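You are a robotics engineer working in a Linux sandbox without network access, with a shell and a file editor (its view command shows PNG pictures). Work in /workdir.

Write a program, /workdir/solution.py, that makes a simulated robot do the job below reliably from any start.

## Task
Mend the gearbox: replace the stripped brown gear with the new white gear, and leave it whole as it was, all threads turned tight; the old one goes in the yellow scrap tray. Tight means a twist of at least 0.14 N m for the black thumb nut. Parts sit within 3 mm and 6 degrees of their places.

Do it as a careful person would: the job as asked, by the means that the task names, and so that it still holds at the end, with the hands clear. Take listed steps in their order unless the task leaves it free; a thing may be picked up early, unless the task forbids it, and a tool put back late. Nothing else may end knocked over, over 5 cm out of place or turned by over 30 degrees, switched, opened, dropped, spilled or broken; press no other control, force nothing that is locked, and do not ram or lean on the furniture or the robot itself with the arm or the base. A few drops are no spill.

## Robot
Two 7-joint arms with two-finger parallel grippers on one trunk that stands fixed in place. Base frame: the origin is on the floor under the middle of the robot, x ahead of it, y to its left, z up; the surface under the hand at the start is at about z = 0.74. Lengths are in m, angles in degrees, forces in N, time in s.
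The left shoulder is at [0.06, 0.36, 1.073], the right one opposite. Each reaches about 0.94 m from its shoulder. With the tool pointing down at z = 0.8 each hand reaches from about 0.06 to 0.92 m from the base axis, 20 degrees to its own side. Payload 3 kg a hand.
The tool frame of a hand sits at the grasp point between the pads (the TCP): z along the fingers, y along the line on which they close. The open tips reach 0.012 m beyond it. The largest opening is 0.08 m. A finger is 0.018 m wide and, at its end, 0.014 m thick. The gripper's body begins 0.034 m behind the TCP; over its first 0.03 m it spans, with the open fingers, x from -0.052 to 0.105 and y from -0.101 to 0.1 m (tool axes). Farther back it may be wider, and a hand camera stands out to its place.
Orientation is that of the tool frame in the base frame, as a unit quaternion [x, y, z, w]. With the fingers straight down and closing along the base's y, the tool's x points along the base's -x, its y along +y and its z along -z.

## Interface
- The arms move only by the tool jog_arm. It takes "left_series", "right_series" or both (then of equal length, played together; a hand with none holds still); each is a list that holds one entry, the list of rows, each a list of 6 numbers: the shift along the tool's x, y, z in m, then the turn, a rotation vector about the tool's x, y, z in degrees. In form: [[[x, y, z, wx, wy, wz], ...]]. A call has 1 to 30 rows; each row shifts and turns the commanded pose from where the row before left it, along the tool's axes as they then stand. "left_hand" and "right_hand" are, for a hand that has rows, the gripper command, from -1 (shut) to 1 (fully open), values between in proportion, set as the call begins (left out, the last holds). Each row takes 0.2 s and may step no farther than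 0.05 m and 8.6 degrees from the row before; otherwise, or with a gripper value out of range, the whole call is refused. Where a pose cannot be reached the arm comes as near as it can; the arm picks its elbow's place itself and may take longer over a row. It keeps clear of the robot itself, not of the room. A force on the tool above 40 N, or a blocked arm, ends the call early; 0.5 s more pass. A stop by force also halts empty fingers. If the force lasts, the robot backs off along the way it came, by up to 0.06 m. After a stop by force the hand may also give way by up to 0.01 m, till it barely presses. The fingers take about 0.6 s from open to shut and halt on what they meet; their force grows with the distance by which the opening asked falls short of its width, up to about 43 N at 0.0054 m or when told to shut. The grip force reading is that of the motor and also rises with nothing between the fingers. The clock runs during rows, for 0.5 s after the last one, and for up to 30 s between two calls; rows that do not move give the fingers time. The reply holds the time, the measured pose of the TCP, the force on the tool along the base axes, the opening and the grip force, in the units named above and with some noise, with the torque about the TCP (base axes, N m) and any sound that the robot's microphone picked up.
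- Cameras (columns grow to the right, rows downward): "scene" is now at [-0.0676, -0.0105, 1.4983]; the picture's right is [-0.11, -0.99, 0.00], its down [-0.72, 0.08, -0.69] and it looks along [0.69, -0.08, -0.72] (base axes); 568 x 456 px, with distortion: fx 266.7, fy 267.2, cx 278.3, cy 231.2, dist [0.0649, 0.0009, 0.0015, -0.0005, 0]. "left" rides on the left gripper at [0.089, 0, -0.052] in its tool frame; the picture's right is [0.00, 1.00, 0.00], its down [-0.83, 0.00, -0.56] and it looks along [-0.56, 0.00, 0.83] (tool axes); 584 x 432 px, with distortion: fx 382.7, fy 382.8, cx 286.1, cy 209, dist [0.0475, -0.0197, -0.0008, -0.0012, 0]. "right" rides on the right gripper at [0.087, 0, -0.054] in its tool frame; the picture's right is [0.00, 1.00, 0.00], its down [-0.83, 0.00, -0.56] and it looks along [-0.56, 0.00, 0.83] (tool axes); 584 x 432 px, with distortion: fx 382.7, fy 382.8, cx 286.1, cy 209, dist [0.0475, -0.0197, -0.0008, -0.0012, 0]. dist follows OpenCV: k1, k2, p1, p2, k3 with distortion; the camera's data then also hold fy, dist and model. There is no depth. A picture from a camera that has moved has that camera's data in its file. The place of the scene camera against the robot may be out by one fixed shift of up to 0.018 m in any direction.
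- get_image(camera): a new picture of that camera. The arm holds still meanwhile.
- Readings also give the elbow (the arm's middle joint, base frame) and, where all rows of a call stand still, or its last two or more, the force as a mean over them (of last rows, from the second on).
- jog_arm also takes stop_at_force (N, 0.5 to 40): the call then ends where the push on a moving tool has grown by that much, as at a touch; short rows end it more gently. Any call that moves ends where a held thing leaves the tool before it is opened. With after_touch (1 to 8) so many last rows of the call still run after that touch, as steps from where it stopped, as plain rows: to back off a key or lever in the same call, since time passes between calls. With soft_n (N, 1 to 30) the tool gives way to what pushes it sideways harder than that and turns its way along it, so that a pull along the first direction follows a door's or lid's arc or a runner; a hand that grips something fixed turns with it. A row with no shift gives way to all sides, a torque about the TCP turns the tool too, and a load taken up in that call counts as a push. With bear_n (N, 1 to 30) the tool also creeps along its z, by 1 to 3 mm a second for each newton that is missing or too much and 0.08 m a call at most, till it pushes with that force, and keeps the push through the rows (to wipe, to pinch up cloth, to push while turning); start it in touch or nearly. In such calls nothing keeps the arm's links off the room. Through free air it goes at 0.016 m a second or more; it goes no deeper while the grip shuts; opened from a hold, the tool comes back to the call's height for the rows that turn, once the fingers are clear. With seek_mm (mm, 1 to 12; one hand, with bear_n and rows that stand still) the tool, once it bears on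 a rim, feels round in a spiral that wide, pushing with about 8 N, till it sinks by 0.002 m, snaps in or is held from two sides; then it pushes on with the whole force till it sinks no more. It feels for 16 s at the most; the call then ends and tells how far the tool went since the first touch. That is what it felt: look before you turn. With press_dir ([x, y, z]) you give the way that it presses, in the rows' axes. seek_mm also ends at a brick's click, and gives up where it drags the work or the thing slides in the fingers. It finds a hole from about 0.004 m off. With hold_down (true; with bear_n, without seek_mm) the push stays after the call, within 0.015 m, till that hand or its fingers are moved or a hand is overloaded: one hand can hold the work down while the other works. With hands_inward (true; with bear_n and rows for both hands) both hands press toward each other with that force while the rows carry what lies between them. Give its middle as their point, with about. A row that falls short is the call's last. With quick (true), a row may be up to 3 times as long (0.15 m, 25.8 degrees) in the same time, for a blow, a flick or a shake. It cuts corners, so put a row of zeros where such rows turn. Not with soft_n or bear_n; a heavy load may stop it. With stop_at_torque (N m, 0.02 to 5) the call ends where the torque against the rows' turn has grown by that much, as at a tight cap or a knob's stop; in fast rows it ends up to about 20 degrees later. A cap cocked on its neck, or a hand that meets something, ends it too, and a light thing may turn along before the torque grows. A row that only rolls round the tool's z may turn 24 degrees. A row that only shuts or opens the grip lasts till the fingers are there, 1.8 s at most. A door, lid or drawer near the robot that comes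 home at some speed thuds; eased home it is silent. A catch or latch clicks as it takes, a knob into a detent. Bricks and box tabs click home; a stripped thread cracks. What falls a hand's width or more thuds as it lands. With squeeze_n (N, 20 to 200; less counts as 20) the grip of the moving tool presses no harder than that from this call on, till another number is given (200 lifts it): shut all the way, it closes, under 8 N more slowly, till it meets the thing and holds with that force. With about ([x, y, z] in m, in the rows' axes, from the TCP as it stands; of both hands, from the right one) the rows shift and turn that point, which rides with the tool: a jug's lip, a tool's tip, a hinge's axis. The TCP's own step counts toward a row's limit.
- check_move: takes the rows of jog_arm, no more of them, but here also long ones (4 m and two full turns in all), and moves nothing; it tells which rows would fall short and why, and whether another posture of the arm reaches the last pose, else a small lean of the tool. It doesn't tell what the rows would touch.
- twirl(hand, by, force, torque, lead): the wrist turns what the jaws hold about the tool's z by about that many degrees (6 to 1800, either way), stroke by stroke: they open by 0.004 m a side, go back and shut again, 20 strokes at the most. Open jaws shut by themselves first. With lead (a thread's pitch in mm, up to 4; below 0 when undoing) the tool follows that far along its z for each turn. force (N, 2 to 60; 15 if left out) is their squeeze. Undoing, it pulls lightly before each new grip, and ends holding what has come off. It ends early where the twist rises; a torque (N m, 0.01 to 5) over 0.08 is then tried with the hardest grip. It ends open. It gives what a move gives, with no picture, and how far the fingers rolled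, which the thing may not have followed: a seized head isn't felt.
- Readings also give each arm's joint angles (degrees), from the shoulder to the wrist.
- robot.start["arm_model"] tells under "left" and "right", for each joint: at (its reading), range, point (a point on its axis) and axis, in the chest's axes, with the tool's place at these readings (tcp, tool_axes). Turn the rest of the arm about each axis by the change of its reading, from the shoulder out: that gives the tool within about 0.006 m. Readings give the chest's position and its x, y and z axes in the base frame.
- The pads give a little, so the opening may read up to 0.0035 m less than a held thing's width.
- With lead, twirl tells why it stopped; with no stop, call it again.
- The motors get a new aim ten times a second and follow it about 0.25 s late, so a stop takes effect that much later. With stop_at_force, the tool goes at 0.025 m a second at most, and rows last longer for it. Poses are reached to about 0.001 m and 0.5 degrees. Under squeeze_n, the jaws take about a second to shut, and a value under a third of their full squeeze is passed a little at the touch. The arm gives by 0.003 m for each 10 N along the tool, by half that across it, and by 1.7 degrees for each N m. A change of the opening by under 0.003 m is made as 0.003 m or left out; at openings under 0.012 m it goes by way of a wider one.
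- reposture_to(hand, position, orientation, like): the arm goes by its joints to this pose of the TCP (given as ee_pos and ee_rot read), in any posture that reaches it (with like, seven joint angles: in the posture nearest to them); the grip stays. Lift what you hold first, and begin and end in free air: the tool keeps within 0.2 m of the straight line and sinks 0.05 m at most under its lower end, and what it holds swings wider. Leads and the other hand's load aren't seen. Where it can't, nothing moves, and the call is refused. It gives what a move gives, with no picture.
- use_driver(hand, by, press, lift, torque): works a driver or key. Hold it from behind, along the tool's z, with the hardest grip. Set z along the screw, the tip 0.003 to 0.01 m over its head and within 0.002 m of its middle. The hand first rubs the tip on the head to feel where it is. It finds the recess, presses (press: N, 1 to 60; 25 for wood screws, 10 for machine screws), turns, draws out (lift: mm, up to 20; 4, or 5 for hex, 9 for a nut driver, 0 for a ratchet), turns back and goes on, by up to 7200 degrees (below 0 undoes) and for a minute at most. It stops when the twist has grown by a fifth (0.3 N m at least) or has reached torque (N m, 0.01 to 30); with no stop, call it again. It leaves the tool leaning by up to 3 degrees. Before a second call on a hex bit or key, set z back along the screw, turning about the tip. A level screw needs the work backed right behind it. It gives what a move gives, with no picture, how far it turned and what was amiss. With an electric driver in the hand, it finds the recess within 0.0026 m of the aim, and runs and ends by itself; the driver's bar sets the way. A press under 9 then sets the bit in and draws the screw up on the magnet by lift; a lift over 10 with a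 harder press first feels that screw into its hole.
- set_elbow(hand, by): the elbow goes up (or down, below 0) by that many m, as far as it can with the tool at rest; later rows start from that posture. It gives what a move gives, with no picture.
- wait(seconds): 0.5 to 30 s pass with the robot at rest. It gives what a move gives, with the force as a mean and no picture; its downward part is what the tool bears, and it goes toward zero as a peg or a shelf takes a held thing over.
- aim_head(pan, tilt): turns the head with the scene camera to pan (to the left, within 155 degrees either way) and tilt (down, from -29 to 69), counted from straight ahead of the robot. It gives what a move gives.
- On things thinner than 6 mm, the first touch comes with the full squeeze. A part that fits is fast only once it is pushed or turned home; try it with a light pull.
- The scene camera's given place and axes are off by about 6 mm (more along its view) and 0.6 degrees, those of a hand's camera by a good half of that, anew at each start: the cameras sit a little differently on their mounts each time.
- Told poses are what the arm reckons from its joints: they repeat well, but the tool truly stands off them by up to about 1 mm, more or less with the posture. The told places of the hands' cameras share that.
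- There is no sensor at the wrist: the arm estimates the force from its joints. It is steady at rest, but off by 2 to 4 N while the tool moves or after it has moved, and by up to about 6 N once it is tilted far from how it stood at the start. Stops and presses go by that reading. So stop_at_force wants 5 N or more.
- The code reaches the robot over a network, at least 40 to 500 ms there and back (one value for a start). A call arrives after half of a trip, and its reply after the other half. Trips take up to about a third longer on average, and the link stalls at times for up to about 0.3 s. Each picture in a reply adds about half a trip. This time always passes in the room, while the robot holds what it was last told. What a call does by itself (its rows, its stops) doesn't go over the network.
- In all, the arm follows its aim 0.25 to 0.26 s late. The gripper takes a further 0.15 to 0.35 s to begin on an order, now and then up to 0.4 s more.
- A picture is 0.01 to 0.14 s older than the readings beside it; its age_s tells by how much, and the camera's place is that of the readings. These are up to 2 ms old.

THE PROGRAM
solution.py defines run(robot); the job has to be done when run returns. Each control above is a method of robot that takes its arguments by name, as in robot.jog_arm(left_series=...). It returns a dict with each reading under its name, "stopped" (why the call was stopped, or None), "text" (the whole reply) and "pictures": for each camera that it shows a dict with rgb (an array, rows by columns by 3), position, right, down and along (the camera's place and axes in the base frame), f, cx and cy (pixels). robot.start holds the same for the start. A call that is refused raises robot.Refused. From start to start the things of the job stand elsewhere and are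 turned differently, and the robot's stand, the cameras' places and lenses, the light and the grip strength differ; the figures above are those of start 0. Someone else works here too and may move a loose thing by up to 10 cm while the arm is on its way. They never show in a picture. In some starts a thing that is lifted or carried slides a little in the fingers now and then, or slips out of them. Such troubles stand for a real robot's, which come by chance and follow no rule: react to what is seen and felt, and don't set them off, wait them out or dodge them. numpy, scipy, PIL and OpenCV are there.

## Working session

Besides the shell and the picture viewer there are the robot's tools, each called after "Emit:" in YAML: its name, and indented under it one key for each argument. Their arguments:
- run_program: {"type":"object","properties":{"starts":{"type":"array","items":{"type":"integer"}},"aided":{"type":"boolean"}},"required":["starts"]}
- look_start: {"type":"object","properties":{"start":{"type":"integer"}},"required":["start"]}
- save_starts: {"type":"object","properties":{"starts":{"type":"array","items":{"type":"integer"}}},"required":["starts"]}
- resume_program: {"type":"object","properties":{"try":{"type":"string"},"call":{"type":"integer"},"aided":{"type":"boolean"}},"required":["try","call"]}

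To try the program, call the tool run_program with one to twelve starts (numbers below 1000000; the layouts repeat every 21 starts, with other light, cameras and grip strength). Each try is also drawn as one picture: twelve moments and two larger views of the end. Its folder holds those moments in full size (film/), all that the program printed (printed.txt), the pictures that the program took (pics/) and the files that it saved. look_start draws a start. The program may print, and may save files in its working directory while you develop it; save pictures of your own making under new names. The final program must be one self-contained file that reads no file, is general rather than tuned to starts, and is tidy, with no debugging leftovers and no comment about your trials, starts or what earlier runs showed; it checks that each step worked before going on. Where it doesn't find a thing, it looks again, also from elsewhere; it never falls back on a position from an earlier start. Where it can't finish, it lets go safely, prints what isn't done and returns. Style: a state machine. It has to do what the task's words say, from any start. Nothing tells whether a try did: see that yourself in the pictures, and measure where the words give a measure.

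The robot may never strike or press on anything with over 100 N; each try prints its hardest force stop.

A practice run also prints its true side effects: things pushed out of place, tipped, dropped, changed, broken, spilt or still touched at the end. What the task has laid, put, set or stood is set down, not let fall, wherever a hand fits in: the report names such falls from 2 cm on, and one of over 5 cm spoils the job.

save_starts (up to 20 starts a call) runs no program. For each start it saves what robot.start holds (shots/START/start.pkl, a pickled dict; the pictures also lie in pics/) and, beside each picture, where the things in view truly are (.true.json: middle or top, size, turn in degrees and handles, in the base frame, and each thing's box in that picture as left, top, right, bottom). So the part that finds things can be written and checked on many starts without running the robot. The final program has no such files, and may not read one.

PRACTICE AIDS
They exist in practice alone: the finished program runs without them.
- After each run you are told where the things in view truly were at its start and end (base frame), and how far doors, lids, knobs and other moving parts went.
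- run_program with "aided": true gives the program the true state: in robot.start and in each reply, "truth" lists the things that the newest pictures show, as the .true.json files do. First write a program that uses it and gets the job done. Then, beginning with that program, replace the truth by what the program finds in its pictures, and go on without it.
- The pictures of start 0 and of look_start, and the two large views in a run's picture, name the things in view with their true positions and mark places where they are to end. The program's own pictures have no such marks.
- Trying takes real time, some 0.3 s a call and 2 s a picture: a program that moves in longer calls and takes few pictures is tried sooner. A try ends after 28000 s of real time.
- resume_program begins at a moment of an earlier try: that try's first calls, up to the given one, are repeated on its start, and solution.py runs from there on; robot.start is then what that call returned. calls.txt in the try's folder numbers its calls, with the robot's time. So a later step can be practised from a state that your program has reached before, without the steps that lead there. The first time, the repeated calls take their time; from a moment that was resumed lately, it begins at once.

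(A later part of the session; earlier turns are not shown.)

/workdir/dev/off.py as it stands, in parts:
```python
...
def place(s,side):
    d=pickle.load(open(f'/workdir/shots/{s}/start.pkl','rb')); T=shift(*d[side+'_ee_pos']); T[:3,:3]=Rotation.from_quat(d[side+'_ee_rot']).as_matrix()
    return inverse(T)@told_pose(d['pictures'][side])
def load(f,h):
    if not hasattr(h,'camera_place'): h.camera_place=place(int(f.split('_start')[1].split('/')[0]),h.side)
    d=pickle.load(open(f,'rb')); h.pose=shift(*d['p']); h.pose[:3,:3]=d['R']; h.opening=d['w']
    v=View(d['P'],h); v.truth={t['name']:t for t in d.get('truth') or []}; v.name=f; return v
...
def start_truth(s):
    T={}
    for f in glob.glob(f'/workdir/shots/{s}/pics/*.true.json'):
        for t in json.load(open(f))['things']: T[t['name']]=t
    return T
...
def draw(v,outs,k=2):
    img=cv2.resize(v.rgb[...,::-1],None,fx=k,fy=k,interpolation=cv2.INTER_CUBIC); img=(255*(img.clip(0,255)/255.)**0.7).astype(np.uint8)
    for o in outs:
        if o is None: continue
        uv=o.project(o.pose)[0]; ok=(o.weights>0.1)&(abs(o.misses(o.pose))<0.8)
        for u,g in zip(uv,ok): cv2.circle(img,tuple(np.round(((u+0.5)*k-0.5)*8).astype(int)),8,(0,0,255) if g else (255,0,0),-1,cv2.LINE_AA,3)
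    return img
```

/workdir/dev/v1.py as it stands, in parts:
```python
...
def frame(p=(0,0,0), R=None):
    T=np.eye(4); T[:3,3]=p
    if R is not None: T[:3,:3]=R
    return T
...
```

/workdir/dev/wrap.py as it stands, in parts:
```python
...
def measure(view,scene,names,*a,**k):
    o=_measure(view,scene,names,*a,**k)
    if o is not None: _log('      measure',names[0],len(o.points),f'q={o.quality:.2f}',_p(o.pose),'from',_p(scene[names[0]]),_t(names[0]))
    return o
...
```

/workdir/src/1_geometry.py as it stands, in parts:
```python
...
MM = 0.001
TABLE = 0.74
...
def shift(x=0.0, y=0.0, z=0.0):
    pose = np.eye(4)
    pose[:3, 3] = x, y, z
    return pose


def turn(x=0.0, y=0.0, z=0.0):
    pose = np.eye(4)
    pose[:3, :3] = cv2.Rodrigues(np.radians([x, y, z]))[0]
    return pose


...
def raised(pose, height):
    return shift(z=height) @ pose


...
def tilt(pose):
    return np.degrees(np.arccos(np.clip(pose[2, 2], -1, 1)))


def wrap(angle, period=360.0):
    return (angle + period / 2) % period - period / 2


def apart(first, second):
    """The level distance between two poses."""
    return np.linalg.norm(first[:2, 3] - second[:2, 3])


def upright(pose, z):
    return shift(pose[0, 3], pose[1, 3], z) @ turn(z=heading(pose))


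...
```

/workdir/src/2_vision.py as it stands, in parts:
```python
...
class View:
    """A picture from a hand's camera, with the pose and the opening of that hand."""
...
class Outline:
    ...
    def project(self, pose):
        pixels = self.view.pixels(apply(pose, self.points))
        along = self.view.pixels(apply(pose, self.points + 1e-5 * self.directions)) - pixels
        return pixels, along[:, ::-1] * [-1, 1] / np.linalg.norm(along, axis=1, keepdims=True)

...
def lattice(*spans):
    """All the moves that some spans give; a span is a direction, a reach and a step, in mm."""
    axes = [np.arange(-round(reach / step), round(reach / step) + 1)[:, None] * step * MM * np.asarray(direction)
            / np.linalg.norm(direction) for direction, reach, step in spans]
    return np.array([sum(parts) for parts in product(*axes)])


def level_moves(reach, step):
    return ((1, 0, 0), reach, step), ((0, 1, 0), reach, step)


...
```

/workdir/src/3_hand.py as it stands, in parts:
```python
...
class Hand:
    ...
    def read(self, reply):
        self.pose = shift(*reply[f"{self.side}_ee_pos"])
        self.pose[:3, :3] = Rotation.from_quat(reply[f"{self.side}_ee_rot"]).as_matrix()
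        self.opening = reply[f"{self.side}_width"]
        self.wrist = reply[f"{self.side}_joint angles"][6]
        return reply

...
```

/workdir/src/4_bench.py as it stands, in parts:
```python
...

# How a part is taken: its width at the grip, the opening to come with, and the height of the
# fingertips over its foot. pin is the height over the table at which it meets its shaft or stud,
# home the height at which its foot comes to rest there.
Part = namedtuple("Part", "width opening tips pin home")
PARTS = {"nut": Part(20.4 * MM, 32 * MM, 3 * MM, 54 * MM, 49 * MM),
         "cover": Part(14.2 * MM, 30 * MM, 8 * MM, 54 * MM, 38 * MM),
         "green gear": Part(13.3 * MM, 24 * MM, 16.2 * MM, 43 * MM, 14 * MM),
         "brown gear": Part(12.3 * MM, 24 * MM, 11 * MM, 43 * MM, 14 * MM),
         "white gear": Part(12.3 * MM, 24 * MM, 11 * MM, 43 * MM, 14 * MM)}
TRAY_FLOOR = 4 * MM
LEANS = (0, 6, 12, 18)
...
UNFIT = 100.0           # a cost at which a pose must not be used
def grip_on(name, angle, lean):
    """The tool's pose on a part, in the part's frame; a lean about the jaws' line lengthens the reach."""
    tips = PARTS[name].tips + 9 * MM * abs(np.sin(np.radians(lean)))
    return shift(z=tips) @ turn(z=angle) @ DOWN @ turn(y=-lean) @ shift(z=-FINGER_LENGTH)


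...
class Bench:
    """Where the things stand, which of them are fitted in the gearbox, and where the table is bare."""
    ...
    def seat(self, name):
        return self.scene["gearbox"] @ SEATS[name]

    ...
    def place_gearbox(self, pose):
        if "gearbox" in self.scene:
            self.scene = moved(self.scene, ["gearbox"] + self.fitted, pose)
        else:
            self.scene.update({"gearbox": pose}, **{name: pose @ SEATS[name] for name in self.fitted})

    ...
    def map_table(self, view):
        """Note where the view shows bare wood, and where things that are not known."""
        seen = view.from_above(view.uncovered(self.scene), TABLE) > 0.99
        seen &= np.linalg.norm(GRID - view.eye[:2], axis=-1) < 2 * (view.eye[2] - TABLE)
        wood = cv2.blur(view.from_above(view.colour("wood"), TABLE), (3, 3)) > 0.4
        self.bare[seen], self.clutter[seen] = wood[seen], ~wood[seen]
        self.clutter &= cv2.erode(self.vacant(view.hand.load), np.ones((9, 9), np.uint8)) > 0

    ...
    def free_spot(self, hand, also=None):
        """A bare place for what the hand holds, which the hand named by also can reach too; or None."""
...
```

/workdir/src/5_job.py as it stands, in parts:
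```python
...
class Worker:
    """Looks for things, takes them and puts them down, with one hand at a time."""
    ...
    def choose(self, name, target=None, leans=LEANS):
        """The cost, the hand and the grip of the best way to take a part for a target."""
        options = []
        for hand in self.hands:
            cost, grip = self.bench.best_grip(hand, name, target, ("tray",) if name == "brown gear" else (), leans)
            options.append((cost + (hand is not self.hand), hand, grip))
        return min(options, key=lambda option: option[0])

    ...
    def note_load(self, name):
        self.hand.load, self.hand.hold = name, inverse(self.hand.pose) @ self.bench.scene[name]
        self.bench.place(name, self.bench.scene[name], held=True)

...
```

```bash
cd /workdir/dev && cat > t10.py <<'EOF'
from off import *
class FR:
    def __init__(s,n): s.start=pickle.load(open(f'/workdir/shots/{n}/start.pkl','rb'))
for s in range(int(sys.argv[1]),int(sys.argv[2])):
    T=start_truth(s); w=Worker(FR(s)); b=w.bench; t0=time.time()
    b.place_gearbox(shift(*T['large green gear']['centre'][:2],TABLE))
    b.place('white gear',shift(*T['new white gear']['centre'][:2],TABLE))
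    b.place('tray',shift(*T['yellow scrap tray']['centre'][:2],TABLE)@turn(z=T['yellow scrap tray']['yaw']))
    for v in w.first_views: b.map_table(v)
    out=[]
    def take(n,target=None,leans=LEANS):
        c,h,g=w.choose(n,target,leans)
        if c>=UNFIT:
            out.append(f'{n[:3]}:UNFIT{c:.0f}')
            if target is None: return
            take(n); park(min(w.hands,key=lambda h:apart(target,shift(*h.shoulder)))); c,h,g=w.choose(n,target,leans)
            if c>=UNFIT: out.append('STILL UNFIT'); return
        w.hand=h; h.pose=b.scene[n]@g; w.note_load(n); out.append(f'{n[:3]}:{h.side[0]}{c:.0f}/l{180-tilt(g):.0f}')
    def park(r=None):
        h=w.hand; p=b.free_spot(h,r)
        if p is None: out.append('NOSPOT'); p=shift(0.3,0,TABLE)
        else: out.append('@%d,%d'%tuple((p-b.scene['gearbox'])[:2,3]*1000))
        b.place(h.load,p); h.load=None
    take('nut',None,(0,)); park(); take('cover'); park(); take('green gear'); park()
    tr=upright(b.scene['tray'],TABLE+TRAY_FLOOR); take('brown gear',tr); b.place('brown gear',tr); w.hand.load=None
    for n in ('white gear','green gear','cover','nut'):
        take(n,b.seat(n),(0,) if n=='nut' else LEANS); b.place(n,b.seat(n)); w.hand.load=None
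    print(s,' '.join(out),round(time.time()-t0,1))
EOF
(python t10.py 0 11 > ../tmp/o1.txt &  python t10.py 11 21 > ../tmp/o2.txt; wait); cat ../tmp/o1.txt ../tmp/o2.txt
```

```text
0 nut:l2/l0 @-84,0 cov:l3/l0 @-4,189 gre:l0/l0 @-134,-50 bro:l2/l0 whi:l1/l0 gre:l1/l0 cov:l3/l0 nut:l3/l0 1.9
1 nut:l6/l0 @-84,99 cov:l3/l0 @-4,209 gre:l1/l0 @-104,-80 bro:l10/l18 whi:l2/l0 gre:l2/l0 cov:l3/l0 nut:l6/l0 1.3
2 nut:r3/l0 @-94,29 cov:r3/l0 @35,-300 gre:r1/l0 @-94,109 bro:r0/l0 whi:l2/l0 gre:l1/l0 cov:r4/l0 nut:r3/l0 1.6
3 nut:l2/l0 @-64,129 cov:l3/l0 @15,209 gre:l0/l0 @-104,39 bro:l1/l0 whi:l1/l0 gre:l1/l0 cov:l3/l0 nut:l3/l0 1.6
4 nut:l2/l0 @-64,139 cov:l3/l0 @15,199 gre:l0/l0 @-104,-110 bro:l1/l0 whi:r4/l6 gre:l2/l0 cov:l3/l0 nut:l3/l0 1.5
5 nut:l2/l0 @-114,39 cov:l3/l0 @-104,149 gre:l0/l0 @5,159 bro:l1/l0 whi:l1/l0 gre:l1/l0 cov:l3/l0 nut:l2/l0 1.3
6 nut:l2/l0 @-54,139 cov:l3/l0 @25,199 gre:l0/l0 @-104,-20 bro:l1/l0 whi:l1/l0 gre:l1/l0 cov:l3/l0 nut:l3/l0 1.5
7 nut:r3/l0 @-84,-80 cov:r3/l0 @-4,-190 gre:r1/l0 @-94,-160 bro:r0/l0 whi:r0/l0 gre:r2/l0 cov:r3/l0 nut:r2/l0 1.3
8 nut:l2/l0 @-94,69 cov:l3/l0 @15,199 gre:l0/l0 @-84,-10 bro:r2/l0 whi:r0/l0 gre:l1/l0 cov:l3/l0 nut:l3/l0 1.3
9 nut:r3/l0 @-84,-10 cov:r3/l0 @55,-250 gre:r1/l0 @-114,59 bro:r0/l0 whi:r0/l0 gre:r3/l0 cov:r3/l0 nut:r3/l0 1.7
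10 nut:l2/l0 @-94,49 cov:l3/l0 @-4,199 gre:l0/l0 @-104,-30 bro:l3/l0 whi:l3/l0 gre:l1/l0 cov:l3/l0 nut:l3/l0 1.9
11 nut:l2/l0 @-94,39 cov:l3/l0 @-104,149 gre:l0/l0 @-4,159 bro:l1/l0 whi:l1/l0 gre:l1/l0 cov:l3/l0 nut:l3/l0 1.5
12 nut:r8/l0 @-94,-20 cov:l5/l6 @-84,199 gre:l2/l6 @-104,59 bro:l8/l18 whi:l3/l0 gre:l5/l6 cov:l5/l6 nut:r8/l0 2.0
13 nut:l2/l0 @-54,139 cov:l3/l0 @25,199 gre:l0/l0 @-104,-40 bro:r1/l0 whi:r1/l0 gre:l2/l0 cov:l3/l0 nut:l3/l0 1.7
14 nut:r3/l0 @-44,-140 cov:r3/l0 @35,-220 gre:r1/l0 @-94,109 bro:r1/l0 whi:r2/l0 gre:l2/l0 cov:r4/l0 nut:r3/l0 1.7
15 nut:l2/l0 @-84,-80 cov:l3/l0 @-84,219 gre:l0/l0 @-114,-150 bro:l1/l0 whi:l1/l0 gre:l1/l0 cov:l3/l0 nut:l3/l0 1.2
16 nut:r8/l0 @-84,-90 cov:l5/l6 @-84,259 gre:l2/l6 @-134,-30 bro:r11/l12 whi:l4/l0 gre:l6/l0 cov:l5/l6 nut:r8/l0 1.7
17 nut:l2/l0 @-94,39 cov:l3/l0 @15,209 gre:l0/l0 @-84,-30 bro:l1/l0 whi:l1/l0 gre:l1/l0 cov:l3/l0 nut:l3/l0 1.1
18 nut:r3/l0 @-84,-10 cov:r3/l0 @-104,99 gre:r1/l0 @-134,-60 bro:r1/l0 whi:l4/l0 gre:r4/l0 cov:r4/l0 nut:r3/l0 1.8
19 nut:l2/l0 @-104,59 cov:l3/l0 @5,329 gre:l0/l0 @-104,-80 bro:l1/l0 whi:l3/l6 gre:l1/l0 cov:l3/l0 nut:l2/l0 1.3
20 nut:l2/l0 @-84,0 cov:l3/l0 @-74,179 gre:l0/l0 @-114,-70 bro:r4/l6 whi:l2/l0 gre:l1/l0 cov:l3/l0 nut:l3/l0 1.5
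```

Emit:
run_program:
  starts: [0,12,7,1]
  aided: true

```text
start 0: the program ran to its end; ended at 284 s after 57 calls; force stops 0; side effects: none; picture: runs/012_start0/film.png
truly, at the start (base frame, m): new white gear middle [0.629, 0.123, 0.751], turned -67.0 degrees; large green gear middle [0.735, 0.021, 0.766], turned -90.0 degrees; clear gearbox cover middle [0.735, 0.028, 0.788], turned -90.0 degrees; black thumb nut middle [0.735, -0.022, 0.79], turned -90.0 degrees; stripped brown gear middle [0.735, 0.052, 0.765], turned -90.0 degrees; scrap top [0.666, -0.131, 0.744], turned -66.0 degrees; yellow scrap tray middle [0.666, -0.131, 0.751], turned -66.0 degrees; cross screwdriver middle [0.845, -0.11, 0.755], turned -82.0 degrees; white block middle [0.838, 0.194, 0.752], turned -22.0 degrees; green block middle [0.843, 0.246, 0.752], turned -39.0 degrees; orange block middle [0.843, 0.142, 0.752], turned -5.0 degrees; parts scale tare button middle [0.874, -0.325, 0.759], slid to -0.0 (shut 0.0, open 0.002); front carton flap middle [0.878, 0.387, 0.825], turned to 25.0 degrees (shut 180.0, open 0.0)
truly, at the end (base frame, m): new white gear middle [0.629, 0.123, 0.751], turned -67.0 degrees; large green gear middle [0.735, 0.021, 0.766], turned -90.0 degrees; clear gearbox cover middle [0.735, 0.029, 0.788], turned -90.0 degrees; black thumb nut middle [0.651, 0.01, 0.747], turned 116.0 degrees; stripped brown gear middle [0.735, 0.052, 0.765], turned -90.0 degrees; scrap top [0.666, -0.131, 0.744], turned -66.0 degrees
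truly, parts that move: parts scale tare button slides from 0 (shut) to 2 (open) mm: -0 at the start, -0 to -0 on the way, -0 at the end; front carton flap turns from 180 (shut) to 0 (open) degrees: 25 at the start, 25 to 25 on the way, 25 at the end; belt speed dial turns from -120 (shut) to 120 (open) degrees: 0 at the start, 0 to 0 on the way, 0 at the end; belt toggle switch turns from 0 (shut) to 25 (open) degrees: 0 at the start, 0 to 0 on the way, 0 at the end
While trying to take the cover off: the fingers do not get round the cover.
While trying to take the cover off: the fingers do not get round the cover.
While trying to take the cover off: the fingers do not get round the cover.
While trying to take the cover off: the fingers do not get round the cover.
While trying to take the cover off: the fingers do not get round the cover.
While trying to take the cover off: the fingers do not get round the cover.
Not done: take the cover off; take the green gear out; put the brown gear in the tray; fit the white gear; fit the green gear; put the cover on; start the thumb nut on its stud; tighten the thumb nut; check the finished work.
t 283.8

start 12: the program ran to its end; ended at 281 s after 58 calls; force stops 0; side effects: none; picture: runs/012_start12/film.png
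truly, at the start (base frame, m): new white gear middle [0.798, 0.16, 0.751], turned -97.0 degrees; large green gear middle [0.785, 0.021, 0.766], turned -90.0 degrees; clear gearbox cover middle [0.785, 0.028, 0.788], turned -90.0 degrees; black thumb nut middle [0.785, -0.022, 0.79], turned -90.0 degrees; stripped brown gear middle [0.785, 0.052, 0.765], turned -90.0 degrees; scrap top [0.733, -0.127, 0.744], turned -60.0 degrees; yellow scrap tray middle [0.733, -0.127, 0.751], turned -60.0 degrees; cross screwdriver middle [0.895, -0.11, 0.755], turned -82.0 degrees
truly, at the end (base frame, m): new white gear middle [0.798, 0.16, 0.751], turned -97.0 degrees; large green gear middle [0.785, 0.021, 0.766], turned -90.0 degrees; clear gearbox cover middle [0.785, 0.028, 0.788], turned -90.0 degrees; stripped brown gear middle [0.785, 0.052, 0.765], turned -90.0 degrees; scrap top [0.733, -0.127, 0.744], turned -60.0 degrees
truly, parts that move: parts scale tare button slides from 0 (shut) to 2 (open) mm: -0 at the start, -0 to -0 on the way, -0 at the end; belt speed dial turns from -120 (shut) to 120 (open) degrees: 0 at the start, 0 to 0 on the way, 0 at the end; belt toggle switch turns from 0 (shut) to 25 (open) degrees: 0 at the start, 0 to 0 on the way, 0 at the end; front carton flap turns from 180 (shut) to 0 (open) degrees: 25 at the start, 25 to 25 on the way, 25 at the end
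While trying to take the cover off: the fingers do not get round the cover.
While trying to take the cover off: the fingers do not get round the cover.
While trying to take the cover off: the fingers do not get round the cover.
While trying to take the cover off: the fingers do not get round the cover.
While trying to take the cover off: the fingers do not get round the cover.
While trying to take the cover off: the fingers do not get round the cover.
Not done: take the cover off; take the green gear out; put the brown gear in the tray; fit the white gear; fit the green gear; put the cover on; start the thumb nut on its stud; tighten the thumb nut; check the finished work.
t 281.2

start 7: the program ran to its end; ended at 274 s after 58 calls; force stops 0; side effects: none; picture: runs/012_start7/film.png
truly, at the start (base frame, m): new white gear middle [0.643, 0.11, 0.751], turned -12.0 degrees; large green gear middle [0.685, -0.079, 0.766], turned -90.0 degrees; clear gearbox cover middle [0.685, -0.072, 0.788], turned -90.0 degrees; black thumb nut middle [0.685, -0.122, 0.79], turned -90.0 degrees; stripped brown gear middle [0.685, -0.048, 0.765], turned -90.0 degrees; scrap top [0.577, -0.054, 0.744], turned -157.0 degrees; front carton flap middle [0.828, 0.287, 0.825], turned to 25.0 degrees (shut 180.0, open 0.0); parts scale tare button middle [0.824, -0.425, 0.759], slid to -0.0 (shut 0.0, open 0.002); green block middle [0.793, 0.146, 0.752], turned -39.0 degrees; cross screwdriver middle [0.795, -0.21, 0.755], turned -82.0 degrees; white block middle [0.788, 0.094, 0.752], turned -22.0 degrees; right carton flap middle [0.902, 0.206, 0.827], turned to 38.0 degrees (shut 180.0, open 0.0); orange block middle [0.793, 0.042, 0.752], turned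 -5.0 degrees; yellow scrap tray middle [0.577, -0.054, 0.751], turned -157.0 degrees; red block middle [0.835, 0.15, 0.752], turned -90.0 degrees; yellow block middle [0.84, 0.098, 0.752], turned -73.0 degrees
truly, at the end (base frame, m): new white gear middle [0.643, 0.11, 0.751], turned -12.0 degrees; large green gear middle [0.685, -0.079, 0.766], turned -90.0 degrees; clear gearbox cover middle [0.685, -0.071, 0.788], turned -90.0 degrees; black thumb nut middle [0.59, -0.159, 0.747], turned -180.0 degrees; stripped brown gear middle [0.685, -0.048, 0.765], turned -90.0 degrees; scrap top [0.577, -0.054, 0.744], turned -157.0 degrees
truly, parts that move: front carton flap turns from 180 (shut) to 0 (open) degrees: 25 at the start, 25 to 25 on the way, 25 at the end; parts scale tare button slides from 0 (shut) to 2 (open) mm: -0 at the start, -0 to -0 on the way, -0 at the end; right carton flap turns from 180 (shut) to 0 (open) degrees: 38 at the start, 38 to 38 on the way, 38 at the end; belt speed dial turns from -120 (shut) to 120 (open) degrees: 0 at the start, 0 to 0 on the way, 0 at the end; belt toggle switch turns from 0 (shut) to 25 (open) degrees: 0 at the start, 0 to 0 on the way, 0 at the end
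While trying to take the cover off: the fingers do not get round the cover.
While trying to take the cover off: the fingers do not get round the cover.
While trying to take the cover off: the fingers do not get round the cover.
While trying to take the cover off: the fingers do not get round the cover.
While trying to take the cover off: the fingers do not get round the cover.
While trying to take the cover off: the fingers do not get round the cover.
Not done: take the cover off; take the green gear out; put the brown gear in the tray; fit the white gear; fit the green gear; put the cover on; start the thumb nut on its stud; tighten the thumb nut; check the finished work.
t 273.7

start 1: the program ran to its end; ended at 281 s after 58 calls; force stops 0; side effects: none; picture: runs/012_start1/film.png
truly, at the start (base frame, m): new white gear middle [0.674, 0.087, 0.751], turned 99.0 degrees; large green gear middle [0.785, 0.071, 0.766], turned -90.0 degrees; clear gearbox cover middle [0.785, 0.078, 0.788], turned -90.0 degrees; black thumb nut middle [0.785, 0.028, 0.79], turned -90.0 degrees; stripped brown gear middle [0.785, 0.102, 0.765], turned -90.0 degrees; scrap top [0.753, -0.12, 0.744], turned -60.0 degrees; yellow scrap tray middle [0.753, -0.12, 0.751], turned -60.0 degrees
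truly, at the end (base frame, m): new white gear middle [0.674, 0.087, 0.751], turned 99.0 degrees; large green gear middle [0.785, 0.071, 0.766], turned -90.0 degrees; clear gearbox cover middle [0.785, 0.078, 0.788], turned -90.0 degrees; black thumb nut middle [0.71, 0.2, 0.747], turned -58.0 degrees; stripped brown gear middle [0.785, 0.102, 0.765], turned -90.0 degrees; scrap top [0.753, -0.12, 0.744], turned -60.0 degrees
truly, parts that move: belt speed dial turns from -120 (shut) to 120 (open) degrees: 0 at the start, 0 to 0 on the way, 0 at the end; belt toggle switch turns from 0 (shut) to 25 (open) degrees: 0 at the start, 0 to 0 on the way, 0 at the end; right carton flap turns from 180 (shut) to 0 (open) degrees: 38 at the start, 38 to 38 on the way, 38 at the end; parts scale tare button slides from 0 (shut) to 2 (open) mm: -0 at the start, -0 to -0 on the way, -0 at the end
While trying to take the cover off: the fingers do not get round the cover.
While trying to take the cover off: the fingers do not get round the cover.
While trying to take the cover off: the fingers do not get round the cover.
While trying to take the cover off: the fingers do not get round the cover.
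While trying to take the cover off: the fingers do not get round the cover.
While trying to take the cover off: the fingers do not get round the cover.
Not done: take the cover off; take the green gear out; put the brown gear in the tray; fit the white gear; fit the green gear; put the cover on; start the thumb nut on its stud; tighten the thumb nut; check the finished work.
t 281.3
```

```bash
cd /workdir && head -112 runs/012_start12/log.txt | cut -c1-250
```

```text
   0.0 #0   STATE survey
   0.0 #0         measure gearbox 346 q=0.68 (780.2 20.6 1.8 h-0.6 t0.2) from (784.0 22.0 0.0 h-2.0 t0.0) 
   2.9 #1       jog_arm left_series=8 -> 420.0 460.0 310.4 w=80.0 f=[-1.6, 0.8, -1.0] j7=-8.4  ["left joints allow a turn about the tool's z of: [240.0, -180.0]"]
   5.5 #2       jog_arm right_series=9 right_hand=1.0 -> 750.3 11.9 118.4 w=80.0 f=[1.0, 0.9, 0.5] j7=8.2  ["right joints allow a turn about the tool's z of: [140.0, -240.0]"]
   5.5 #3     LOOK v001 right (749.8 11.4 118.4 h27.8 t21.8) load None
   5.5 #3         measure gearbox 464 q=0.75 (786.0 18.7 -4.5 h0.4 t0.1) from (780.2 20.6 0.0 h-0.6 t0.0) 
   9.5 #4       jog_arm right_series=11 right_hand=1.0 -> 760.3 12.7 124.7 w=80.0 f=[0.8, -1.3, 1.9] j7=59.7  ["right joints allow a turn about the tool's z of: [60.0, -280.0]"]
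   9.5 #5     LOOK v002 right (760.6 12.7 125.0 h-32.3 t0.2) load None
   9.5 #5         measure gearbox 484 q=0.77 (782.2 19.7 -4.3 h0.4 t0.3) from (786.0 18.7 0.0 h0.4 t0.0) 
  14.4 #6       jog_arm right_series=16 right_hand=1.0 -> 759.0 10.8 125.1 w=80.0 f=[-1.0, 0.0, 0.9] j7=-54.6  ["right joints allow a turn about the tool's z of: [180.0, -160.0]"]
  14.4 #7     LOOK v003 right (757.9 10.3 125.1 h87.5 t0.4) load None
  14.4 #7         measure gearbox 498 q=0.74 (786.4 19.0 -4.0 h0.4 t0.3) from (786.0 18.7 0.0 h0.4 t0.0) 
  14.4 #7         measure gearbox 169 q=0.85 (784.3 20.9 0.4 h-0.0 t0.0) from (784.5 20.8 0.5 h0.0 t0.1) 
  14.4 #7         measure gearbox 198 q=0.91 (785.0 20.9 0.4 h0.1 t0.1) from (784.5 20.8 0.5 h0.0 t0.1) 
  14.4 #7         measure gearbox 199 q=0.83 (783.9 20.4 0.8 h0.1 t0.1) from (784.5 20.8 0.5 h0.0 t0.1) 
  14.4 #7     calibrated right [ 3.56  3.82 -3.04 -0.03 -0.31  0.23] (784.5 20.8 0.5 h0.0 t0.1) 1.5s
  20.0 #8       jog_arm right_series=15 -> 420.4 -459.1 311.0 w=80.0 f=[0.2, 0.2, 1.8] j7=-13.9  ["right joints allow a turn about the tool's z of: [180.0, -240.0]"]
  23.7 #9       jog_arm left_series=14 left_hand=1.0 -> 755.4 43.3 118.2 w=80.0 f=[0.9, 0.1, -0.6] j7=1.2  ["left joints allow a turn about the tool's z of: [240.0, -150.0]"]
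  23.7 #10    LOOK v004 left (755.4 43.1 118.0 h-24.7 t22.0) load None
  23.7 #10        measure gearbox 491 q=0.82 (783.8 21.1 1.1 h-0.1 t0.3) from (783.9 20.4 0.8 h0.1 t0.1) 
  27.9 #11      jog_arm left_series=11 left_hand=1.0 -> 779.0 30.8 124.4 w=80.0 f=[0.6, -0.5, -1.0] j7=-56.2  ["left joints allow a turn about the tool's z of: [160.0, -190.0]"]
  27.9 #12    LOOK v005 left (779.3 30.3 125.1 h-85.3 t0.3) load None
  27.9 #12        measure gearbox 485 q=0.77 (785.1 20.4 1.9 h-0.1 t0.2) from (783.8 21.1 0.0 h-0.1 t0.0) 
  32.7 #13      jog_arm left_series=16 left_hand=1.0 -> 779.1 30.5 124.9 w=80.0 f=[0.8, 0.2, 0.0] j7=58.4  ["left joints allow a turn about the tool's z of: [280.0, -70.0]"]
  32.7 #14    LOOK v006 left (778.6 30.5 124.9 h34.9 t0.1) load None
  32.7 #14        measure gearbox 483 q=0.76 (782.6 20.2 1.3 h-0.1 t0.3) from (783.8 21.1 0.0 h-0.1 t0.0) 
  32.7 #14        measure gearbox 197 q=0.88 (783.9 19.9 1.5 h-0.3 t0.2) from (784.0 19.8 1.5 h-0.3 t0.1) 
  32.7 #14        measure gearbox 182 q=0.76 (784.2 19.5 1.8 h-0.3 t0.2) from (784.0 19.8 1.5 h-0.3 t0.1) 
  32.7 #14        measure gearbox 184 q=0.82 (783.9 19.8 1.3 h-0.3 t0.2) from (784.0 19.8 1.5 h-0.3 t0.1) 
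  32.7 #14    calibrated left [-0.64  0.43  0.45 -0.06 -0.12  0.09] (784.0 19.8 1.5 h-0.3 t0.1) 1.6s
  36.2 #15      jog_arm left_series=8 left_hand=1.0 -> 798.1 158.0 110.6 w=80.0 f=[0.7, 0.9, -1.1] j7=1.6  ["left joints allow a turn about the tool's z of: [230.0, -130.0]"]
  36.2 #16    LOOK v007 left (797.8 157.7 110.5 h-15.3 t0.3) load None
  36.2 #16        measure gearbox 125 q=0.84 (783.1 20.0 2.2 h-0.4 t0.1) from (784.0 19.8 1.5 h-0.3 t0.1) 
  36.2 #16        measure white gear 260 q=0.92 (797.8 158.6 0.8 h0.4 t0.1) from (798.0 158.0 0.0 h-0.0 t0.0) TRUE(798 160 0 y-97 t0)
  36.2 #16        measure white gear 153 q=0.29 (1020.0 134.0 0.0 h-1.3 t0.0) from (1028.0 140.0 0.0 h-0.0 t0.0) TRUE(798 160 0 y-97 t0)
  36.2 #16      see white gear True ['brown gear', 'green gear', 'cover', 'nut'] 0.1s
  41.1 #17      jog_arm left_series=13 -> 421.6 460.0 311.0 w=80.0 f=[2.6, 0.0, -0.3] j7=-10.7  ["left joints allow a turn about the tool's z of: [240.0, -180.0]"]
  44.4 #18      jog_arm right_series=12 right_hand=1.0 -> 725.1 -119.0 139.7 w=80.0 f=[-0.1, 0.4, 0.3] j7=5.5  ["right joints allow a turn about the tool's z of: [140.0, -230.0]"]
  44.4 #19    LOOK v008 right (724.9 -119.9 140.0 h19.8 t0.2) load None
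  44.4 #19        measure gearbox 126 q=0.84 (784.4 20.8 0.1 h0.0 t0.1) from (784.5 20.8 0.5 h0.0 t0.1) 
  44.4 #19        measure tray 80 q=0.60 (729.5 -129.2 -0.4 h120.5 t0.2) from (732.0 -126.0 0.0 h122.0 t0.0) TRUE(733 -127 0 y-60 t0)
  44.4 #19        measure tray 80 q=0.45 (736.3 -138.2 0.2 h120.8 t0.1) from (746.0 -146.0 0.0 h125.0 t0.0) TRUE(733 -127 0 y-60 t0)
  44.4 #19        measure tray 80 q=0.28 (724.9 -112.7 0.0 h120.5 t0.0) from (722.0 -104.0 0.0 h116.0 t0.0) TRUE(733 -127 0 y-60 t0)
  44.4 #19      see tray True ['brown gear', 'green gear', 'cover', 'nut'] 0.3s
  44.4 #19  STATE undo_nut
  44.4 #19    choose nut 6.5 right (784.6 -22.2 58.1 h25.0 t0.1) 0.0s
  47.1 #20      jog_arm right_series=4 right_hand=-0.2 -> 785.3 -22.5 103.6 w=32.0 f=[0.4, 0.2, 1.2] j7=3.0  ["right joints allow a turn about the tool's z of: [120.0, -220.0]"]
  47.1 #21    LOOK v009 right (784.9 -22.3 103.4 h25.1 t0.1) load None
  47.1 #21        measure gearbox 166 q=0.84 (784.3 21.1 0.4 h0.1 t0.1) from (784.5 20.8 0.5 h0.0 t0.1) 
  47.1 #21        measure nut 88 q=0.58 (784.8 -21.7 43.0 h0.1 t0.1) from (784.4 -21.9 43.5 h0.1 t0.1) TRUE(785 -22 43 y-90 t0)
  47.1 #21      see nut True ['brown gear', 'green gear', 'cover', 'nut'] 0.0s
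  51.3 #22      jog_arm right_series=10 stop_at_force=8.0 -> 785.1 -21.0 58.1 w=32.0 f=[1.1, -0.4, 1.2] j7=2.9  ["right joints allow a turn about the tool's z of: [120.0, -220.0]"]
 116.6 #23      twirl hand=right by=-1800 lead=-1.0 force=30 -> 785.0 -21.7 60.9 w=32.6 f=[-0.8, -0.4, 1.3] j7=-195.9  ['fingers rolled: -920.0', 'strokes: 6']
 116.6 #23    choose nut 6.9 right (784.8 -21.6 58.0 h25.0 t0.1) 0.0s
 122.8 #24      jog_arm right_series=27 right_hand=-0.2 -> 785.2 -21.3 102.4 w=32.6 f=[-0.3, -0.1, 1.6] j7=0.4  ["right joints allow a turn about the tool's z of: [120.0, -220.0]"]
 122.8 #25    LOOK v010 right (784.9 -21.3 102.4 h24.8 t0.2) load None
 122.8 #25        measure gearbox 166 q=0.85 (784.6 21.0 0.6 h0.1 t0.1) from (784.5 20.8 0.5 h0.0 t0.1) 
 122.8 #25        measure nut 90 q=0.51 (785.5 -21.5 45.2 h0.1 t0.1) from (785.0 -21.8 43.2 h0.1 t0.1) TRUE(785 -22 45 y111 t0)
 122.8 #25      see nut True ['brown gear', 'green gear', 'cover', 'nut'] 0.0s
 126.2 #26      jog_arm right_series=10 stop_at_force=8.0 -> 785.6 -22.3 60.8 w=32.6 f=[0.2, -0.6, 1.9] j7=0.2  ["right joints allow a turn about the tool's z of: [120.0, -210.0]"]
 191.3 #27      twirl hand=right by=-1800 lead=-1.0 force=30 -> 786.1 -21.4 64.0 w=32.3 f=[-0.4, -0.2, 1.0] j7=-185.1  ['fingers rolled: -910.0', 'strokes: 6']
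 191.3 #27    choose nut 5.8 right (785.6 -21.5 60.2 h25.0 t0.1) 0.0s
 197.4 #28      jog_arm right_series=26 right_hand=-0.2 -> 785.9 -21.2 103.5 w=32.3 f=[-0.2, 0.9, 1.6] j7=-0.2  ["right joints allow a turn about the tool's z of: [120.0, -220.0]"]
 197.4 #29    LOOK v011 right (785.3 -21.3 103.8 h25.2 t0.1) load None
 197.4 #29        measure gearbox 166 q=0.83 (784.3 20.8 0.5 h0.1 t0.1) from (784.5 20.8 0.5 h0.0 t0.1) 
 197.4 #29        measure nut 90 q=0.59 (785.1 -21.7 47.6 h0.1 t0.1) from (785.2 -21.7 45.1 h0.1 t0.1) TRUE(785 -22 48 y-56 t0)
 197.4 #29      see nut True ['brown gear', 'green gear', 'cover', 'nut'] 0.0s
 200.7 #30      jog_arm right_series=9 stop_at_force=8.0 -> 785.4 -21.8 62.9 w=32.3 f=[-1.2, -1.5, 0.1] j7=0.2  ["right joints allow a turn about the tool's z of: [120.0, -210.0]"]
 223.3 #31      twirl hand=right by=-1800 lead=-1.0 force=30 -> 785.4 -21.0 69.1 w=20.2 f=[-0.7, -1.4, 0.8] j7=-184.6 STOP it has come off its thread and is still held ['fingers rolled: -370.0', 'strokes: 3']
 224.8 #32      jog_arm right_series=4 stop_at_force=12 -> 785.3 -20.8 85.2 w=20.2 f=[-1.4, 0.0, 0.1] j7=-184.4  ["right joints allow a turn about the tool's z of: [310.0, -20.0]"]
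 224.8 #32  STATE park_nut
 224.8 #32    free_spot (690.0 0.0 0.0 h5.5 t0.0) 0.4s
 231.5 #33      jog_arm right_series=27 -> 690.0 0.0 84.7 w=20.2 f=[0.4, -1.2, 0.8] j7=18.5  ["right joints allow a turn about the tool's z of: [110.0, -250.0]"]
 231.5 #34    LOOK v012 right (690.0 -0.1 84.8 h5.7 t0.2) load nut
 231.5 #34        measure nut 68 q=0.53 (690.5 -0.1 70.2 h5.7 t0.3) from (690.1 -0.2 69.8 h5.7 t0.2) TRUE(690 -1 70 y99 t1)
 231.5 #34      see_load True [  0.45   0.06 -14.59] tilt 0.1 0.1s
 231.5 #34        measure gearbox 61 q=0.84 (784.5 20.9 0.7 h0.1 t0.1) from (784.5 20.8 0.5 h0.0 t0.1) 
 237.3 #35      jog_arm right_series=20 stop_at_force=7 -> 690.6 0.1 15.1 w=20.2 f=[-0.5, 0.1, 1.5] j7=18.4 STOP stopped in row 20 (right hand): the force on the tool changed by as much as was asked; the comm ["right joints allow a turn about the too
 237.3 #35    lower True off [1.09 0.32 0.51]
 239.1 #36      jog_arm right_series=3 right_hand=-0.2 -> 690.7 0.1 15.0 w=32.0 f=[-0.4, -0.6, -0.7] j7=18.4  ["right joints allow a turn about the tool's z of: [110.0, -250.0]"]
 240.8 #37      jog_arm right_series=5 -> 690.5 0.2 81.9 w=32.0 f=[0.2, -0.5, 0.5] j7=18.8  ["right joints allow a turn about the tool's z of: [110.0, -250.0]"]
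 240.8 #38    LOOK v013 right (690.3 0.1 82.0 h5.3 t0.5) load None
 240.8 #38        measure gearbox 57 q=0.70 (784.4 21.2 0.4 h0.0 t0.1) from (784.5 20.8 0.5 h0.0 t0.1) 
 240.8 #38        measure nut 84 q=0.71 (690.4 0.1 0.4 h5.3 t0.5) from (691.1 0.3 0.5 h5.3 t0.5) TRUE(691 0 0 y99 t0)
 240.8 #38      see nut True ['brown gear', 'green gear', 'cover'] 0.0s
 240.8 #38  STATE park_cover
 240.8 #38    choose cover 4.8 left (783.3 20.8 59.4 h0.0 t5.9) 0.0s
 245.1 #39      jog_arm right_series=14 -> 419.0 -459.8 310.9 w=32.0 f=[0.7, -0.5, -0.7] j7=-0.7  ["right joints allow a turn about the tool's z of: [180.0, -240.0]"]
 249.0 #40      jog_arm left_series=15 left_hand=-0.25 -> 783.5 20.2 104.1 w=30.4 f=[2.6, 1.8, -1.3] j7=28.9  ["left joints allow a turn about the tool's z of: [250.0, -100.0]"]
 249.0 #41    LOOK v014 left (783.1 20.5 105.1 h-0.0 t5.8) load None
 249.0 #41        measure gearbox 203 q=0.78 (784.2 20.0 1.2 h-0.2 t0.1) from (784.0 19.8 1.5 h-0.3 t0.1) 
 249.0 #41        measure cover 212 q=0.67 (784.2 20.2 39.4 h-0.3 t0.3) from (784.3 20.1 39.2 h-0.2 t0.1) TRUE(785 29 38 y-90 t0)
 249.0 #41      see cover True ['brown gear', 'green gear', 'cover'] 0.1s
 252.4 #42      jog_arm left_series=10 stop_at_force=8.0 -> 783.7 20.0 73.2 w=30.4 f=[2.1, 0.2, -1.4] j7=28.4 STOP stopped in row 10 (left hand): the force on the tool changed by as much as was asked; the comma ["left joints allow a turn about the to
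 252.4 #42  !!! EXC Setback('the fingers do not get round the cover')
 252.4 #42  STATE recover
 252.4 #42  STATE park_cover
 252.4 #42    choose cover 3.6 left (783.1 20.3 60.3 h-0.3 t5.8) 0.0s
 254.6 #43      jog_arm left_series=3 left_hand=-0.25 -> 782.0 20.1 105.3 w=30.4 f=[0.5, 1.1, -1.6] j7=29.0  ["left joints allow a turn about the tool's z of: [250.0, -100.0]"]
 254.6 #44    LOOK v015 left (781.8 20.5 104.9 h-0.0 t5.7) load None
 254.6 #44        measure gearbox 202 q=0.80 (784.1 19.8 1.3 h-0.2 t0.1) from (784.0 19.8 1.5 h-0.3 t0.1) 
 254.6 #44        measure cover 212 q=0.67 (784.4 19.8 39.5 h-0.3 t0.4) from (784.1 20.0 39.5 h-0.3 t0.3) TRUE(785 28 38 y-90 t0)
 254.6 #44      see cover True ['brown gear', 'green gear', 'cover'] 0.1s
 257.9 #45      jog_arm left_series=10 stop_at_force=8.0 -> 784.1 19.9 73.2 w=30.4 f=[2.6, 0.3, 0.0] j7=28.3 STOP stopped in row 9 (left hand): the force on the tool changed by as much as was asked; the comman ["left joints allow a turn about the too
 257.9 #45  !!! EXC Setback('the fingers do not get round the cover')
 257.9 #45  STATE recover
 257.9 #45  STATE park_cover
 257.9 #45    choose cover 3.7 left (783.3 19.9 60.4 h-0.3 t5.7) 0.0s
 259.4 #46      jog_arm left_series=3 left_hand=-0.25 -> 782.3 19.5 105.4 w=30.4 f=[2.4, -0.2, 0.2] j7=28.9  ["left joints allow a turn about the tool's z of: [250.0, -100.0]"]
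 259.4 #47    LOOK v016 left (782.2 19.8 105.6 h-0.1 t5.9) load None
 259.4 #47        measure gearbox 203 q=0.79 (784.2 19.9 1.1 h-0.2 t0.1) from (784.0 19.8 1.5 h-0.3 t0.1) 
 259.4 #47        measure cover 212 q=0.65 (784.6 19.9 39.4 h-0.3 t0.4) from (784.5 19.9 39.4 h-0.3 t0.4) TRUE(785 28 38 y-90 t0)
```

```bash
cd /workdir && python - <<'EOF'
p='src/4_bench.py'; s=open(p).read()
s=s.replace('''# How a part is taken: its width at the grip, the opening to come with, and the height of the
# fingertips over its foot. pin is the height over the table at which it meets its shaft or stud,
# home the height at which its foot comes to rest there.''','''# How a part is taken: its width at the grip, the opening to come with, and the place between the
# fingertips in its own frame. pin is the height over the table at which its foot meets its shaft
# or stud, home the height at which it comes to rest there.''')
old=s[s.index('PARTS = {'):s.index('TRAY_FLOOR')]
s=s.replace(old,'''PARTS = {"nut": Part(20.4 * MM, 32 * MM, shift(z=3 * MM), 54 * MM, 49 * MM),
         "cover": Part(14.2 * MM, 30 * MM, shift(y=15.6 * MM, z=8 * MM), 54 * MM, 38 * MM),
         "green gear": Part(13.3 * MM, 24 * MM, shift(z=16.2 * MM), 43 * MM, 14 * MM),
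         "brown gear": Part(12.3 * MM, 24 * MM, shift(z=11 * MM), 43 * MM, 14 * MM),
         "white gear": Part(12.3 * MM, 24 * MM, shift(z=11 * MM), 43 * MM, 14 * MM)}

''')
s=s.replace('''    tips = PARTS[name].tips + 9 * MM * abs(np.sin(np.radians(lean)))
    return shift(z=tips) @ turn''','''    tips = raised(PARTS[name].tips, 9 * MM * abs(np.sin(np.radians(lean))))
    return tips @ turn''')
open(p,'w').write(s)
EOF
cat >> dev/off.py <<'EOF'
KEY={'green gear':'large green gear','white gear':'new white gear','brown gear':'stripped brown gear','cover':'clear gearbox cover','nut':'black thumb nut','tray':'yellow scrap tray'}
def logged(f):
    """a view saved by wrap.py, with its bench"""
    d=pickle.load(open(f,'rb'))
    h=types.SimpleNamespace(**{k:d[k] for k in ('side','mount','camera_place','gearbox','load','hold','opening')})
    P=dict(rgb=cv2.imdecode(d['png'],1),f=d['focal'][0],fy=d['focal'][1],cx=d['centre'][0],cy=d['centre'][1],dist=d['dist'],position=d['told'][:3,3],right=d['told'][:3,0],down=d['told'][:3,1],along=d['told'][:3,2])
    v=View(P,h); h.pose=v.tool; v.truth=d['truth']; v.name=f; v.state=d['state']; v.t=d['t']
    b=Bench(); b.scene=d['scene']; b.fitted=d['fitted']
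    if h.load: b.scene[h.load]=v.tool@h.hold
    v.bench=b; return v
def crop(v,o,k=4,w=420,h=420):
    c=(o.project(o.pose)[0].mean(0)*k).astype(int); im=cv2.copyMakeBorder(draw(v,[o],k),600,600,600,600,0)
    return im[max(0,c[1]+600-h//2):c[1]+600+h//2,max(0,c[0]+600-w//2):c[0]+600+w//2]
def sheet(tiles,n,out='/workdir/tmp/a.png'):
    tiles=[cv2.resize(t,tiles[0].shape[1::-1]) for t in tiles]; tiles=tiles+[tiles[0]*0]*(-len(tiles)%n)
    cv2.imwrite(out,np.vstack([np.hstack(tiles[i:i+n]) for i in range(0,len(tiles),n)]))
EOF
cd dev && cat > t11.py <<'EOF'
from off import *
tiles=[]
for s in (0,12,7,1):
    for i in (9,11,12,13):
        v=logged(f'../runs/012_start{s}/v{i:03d}.pkl'); b=v.bench
        o=measure(v,b.scene,['nut'],[3,3,2,.4,.4,5],lattice(*level_moves(5,0.5)))
        tiles.append(crop(v,o,4 if i==12 else 5,480,440))
sheet(tiles,4)
EOF
python t11.py
```

```text
(no output)
```

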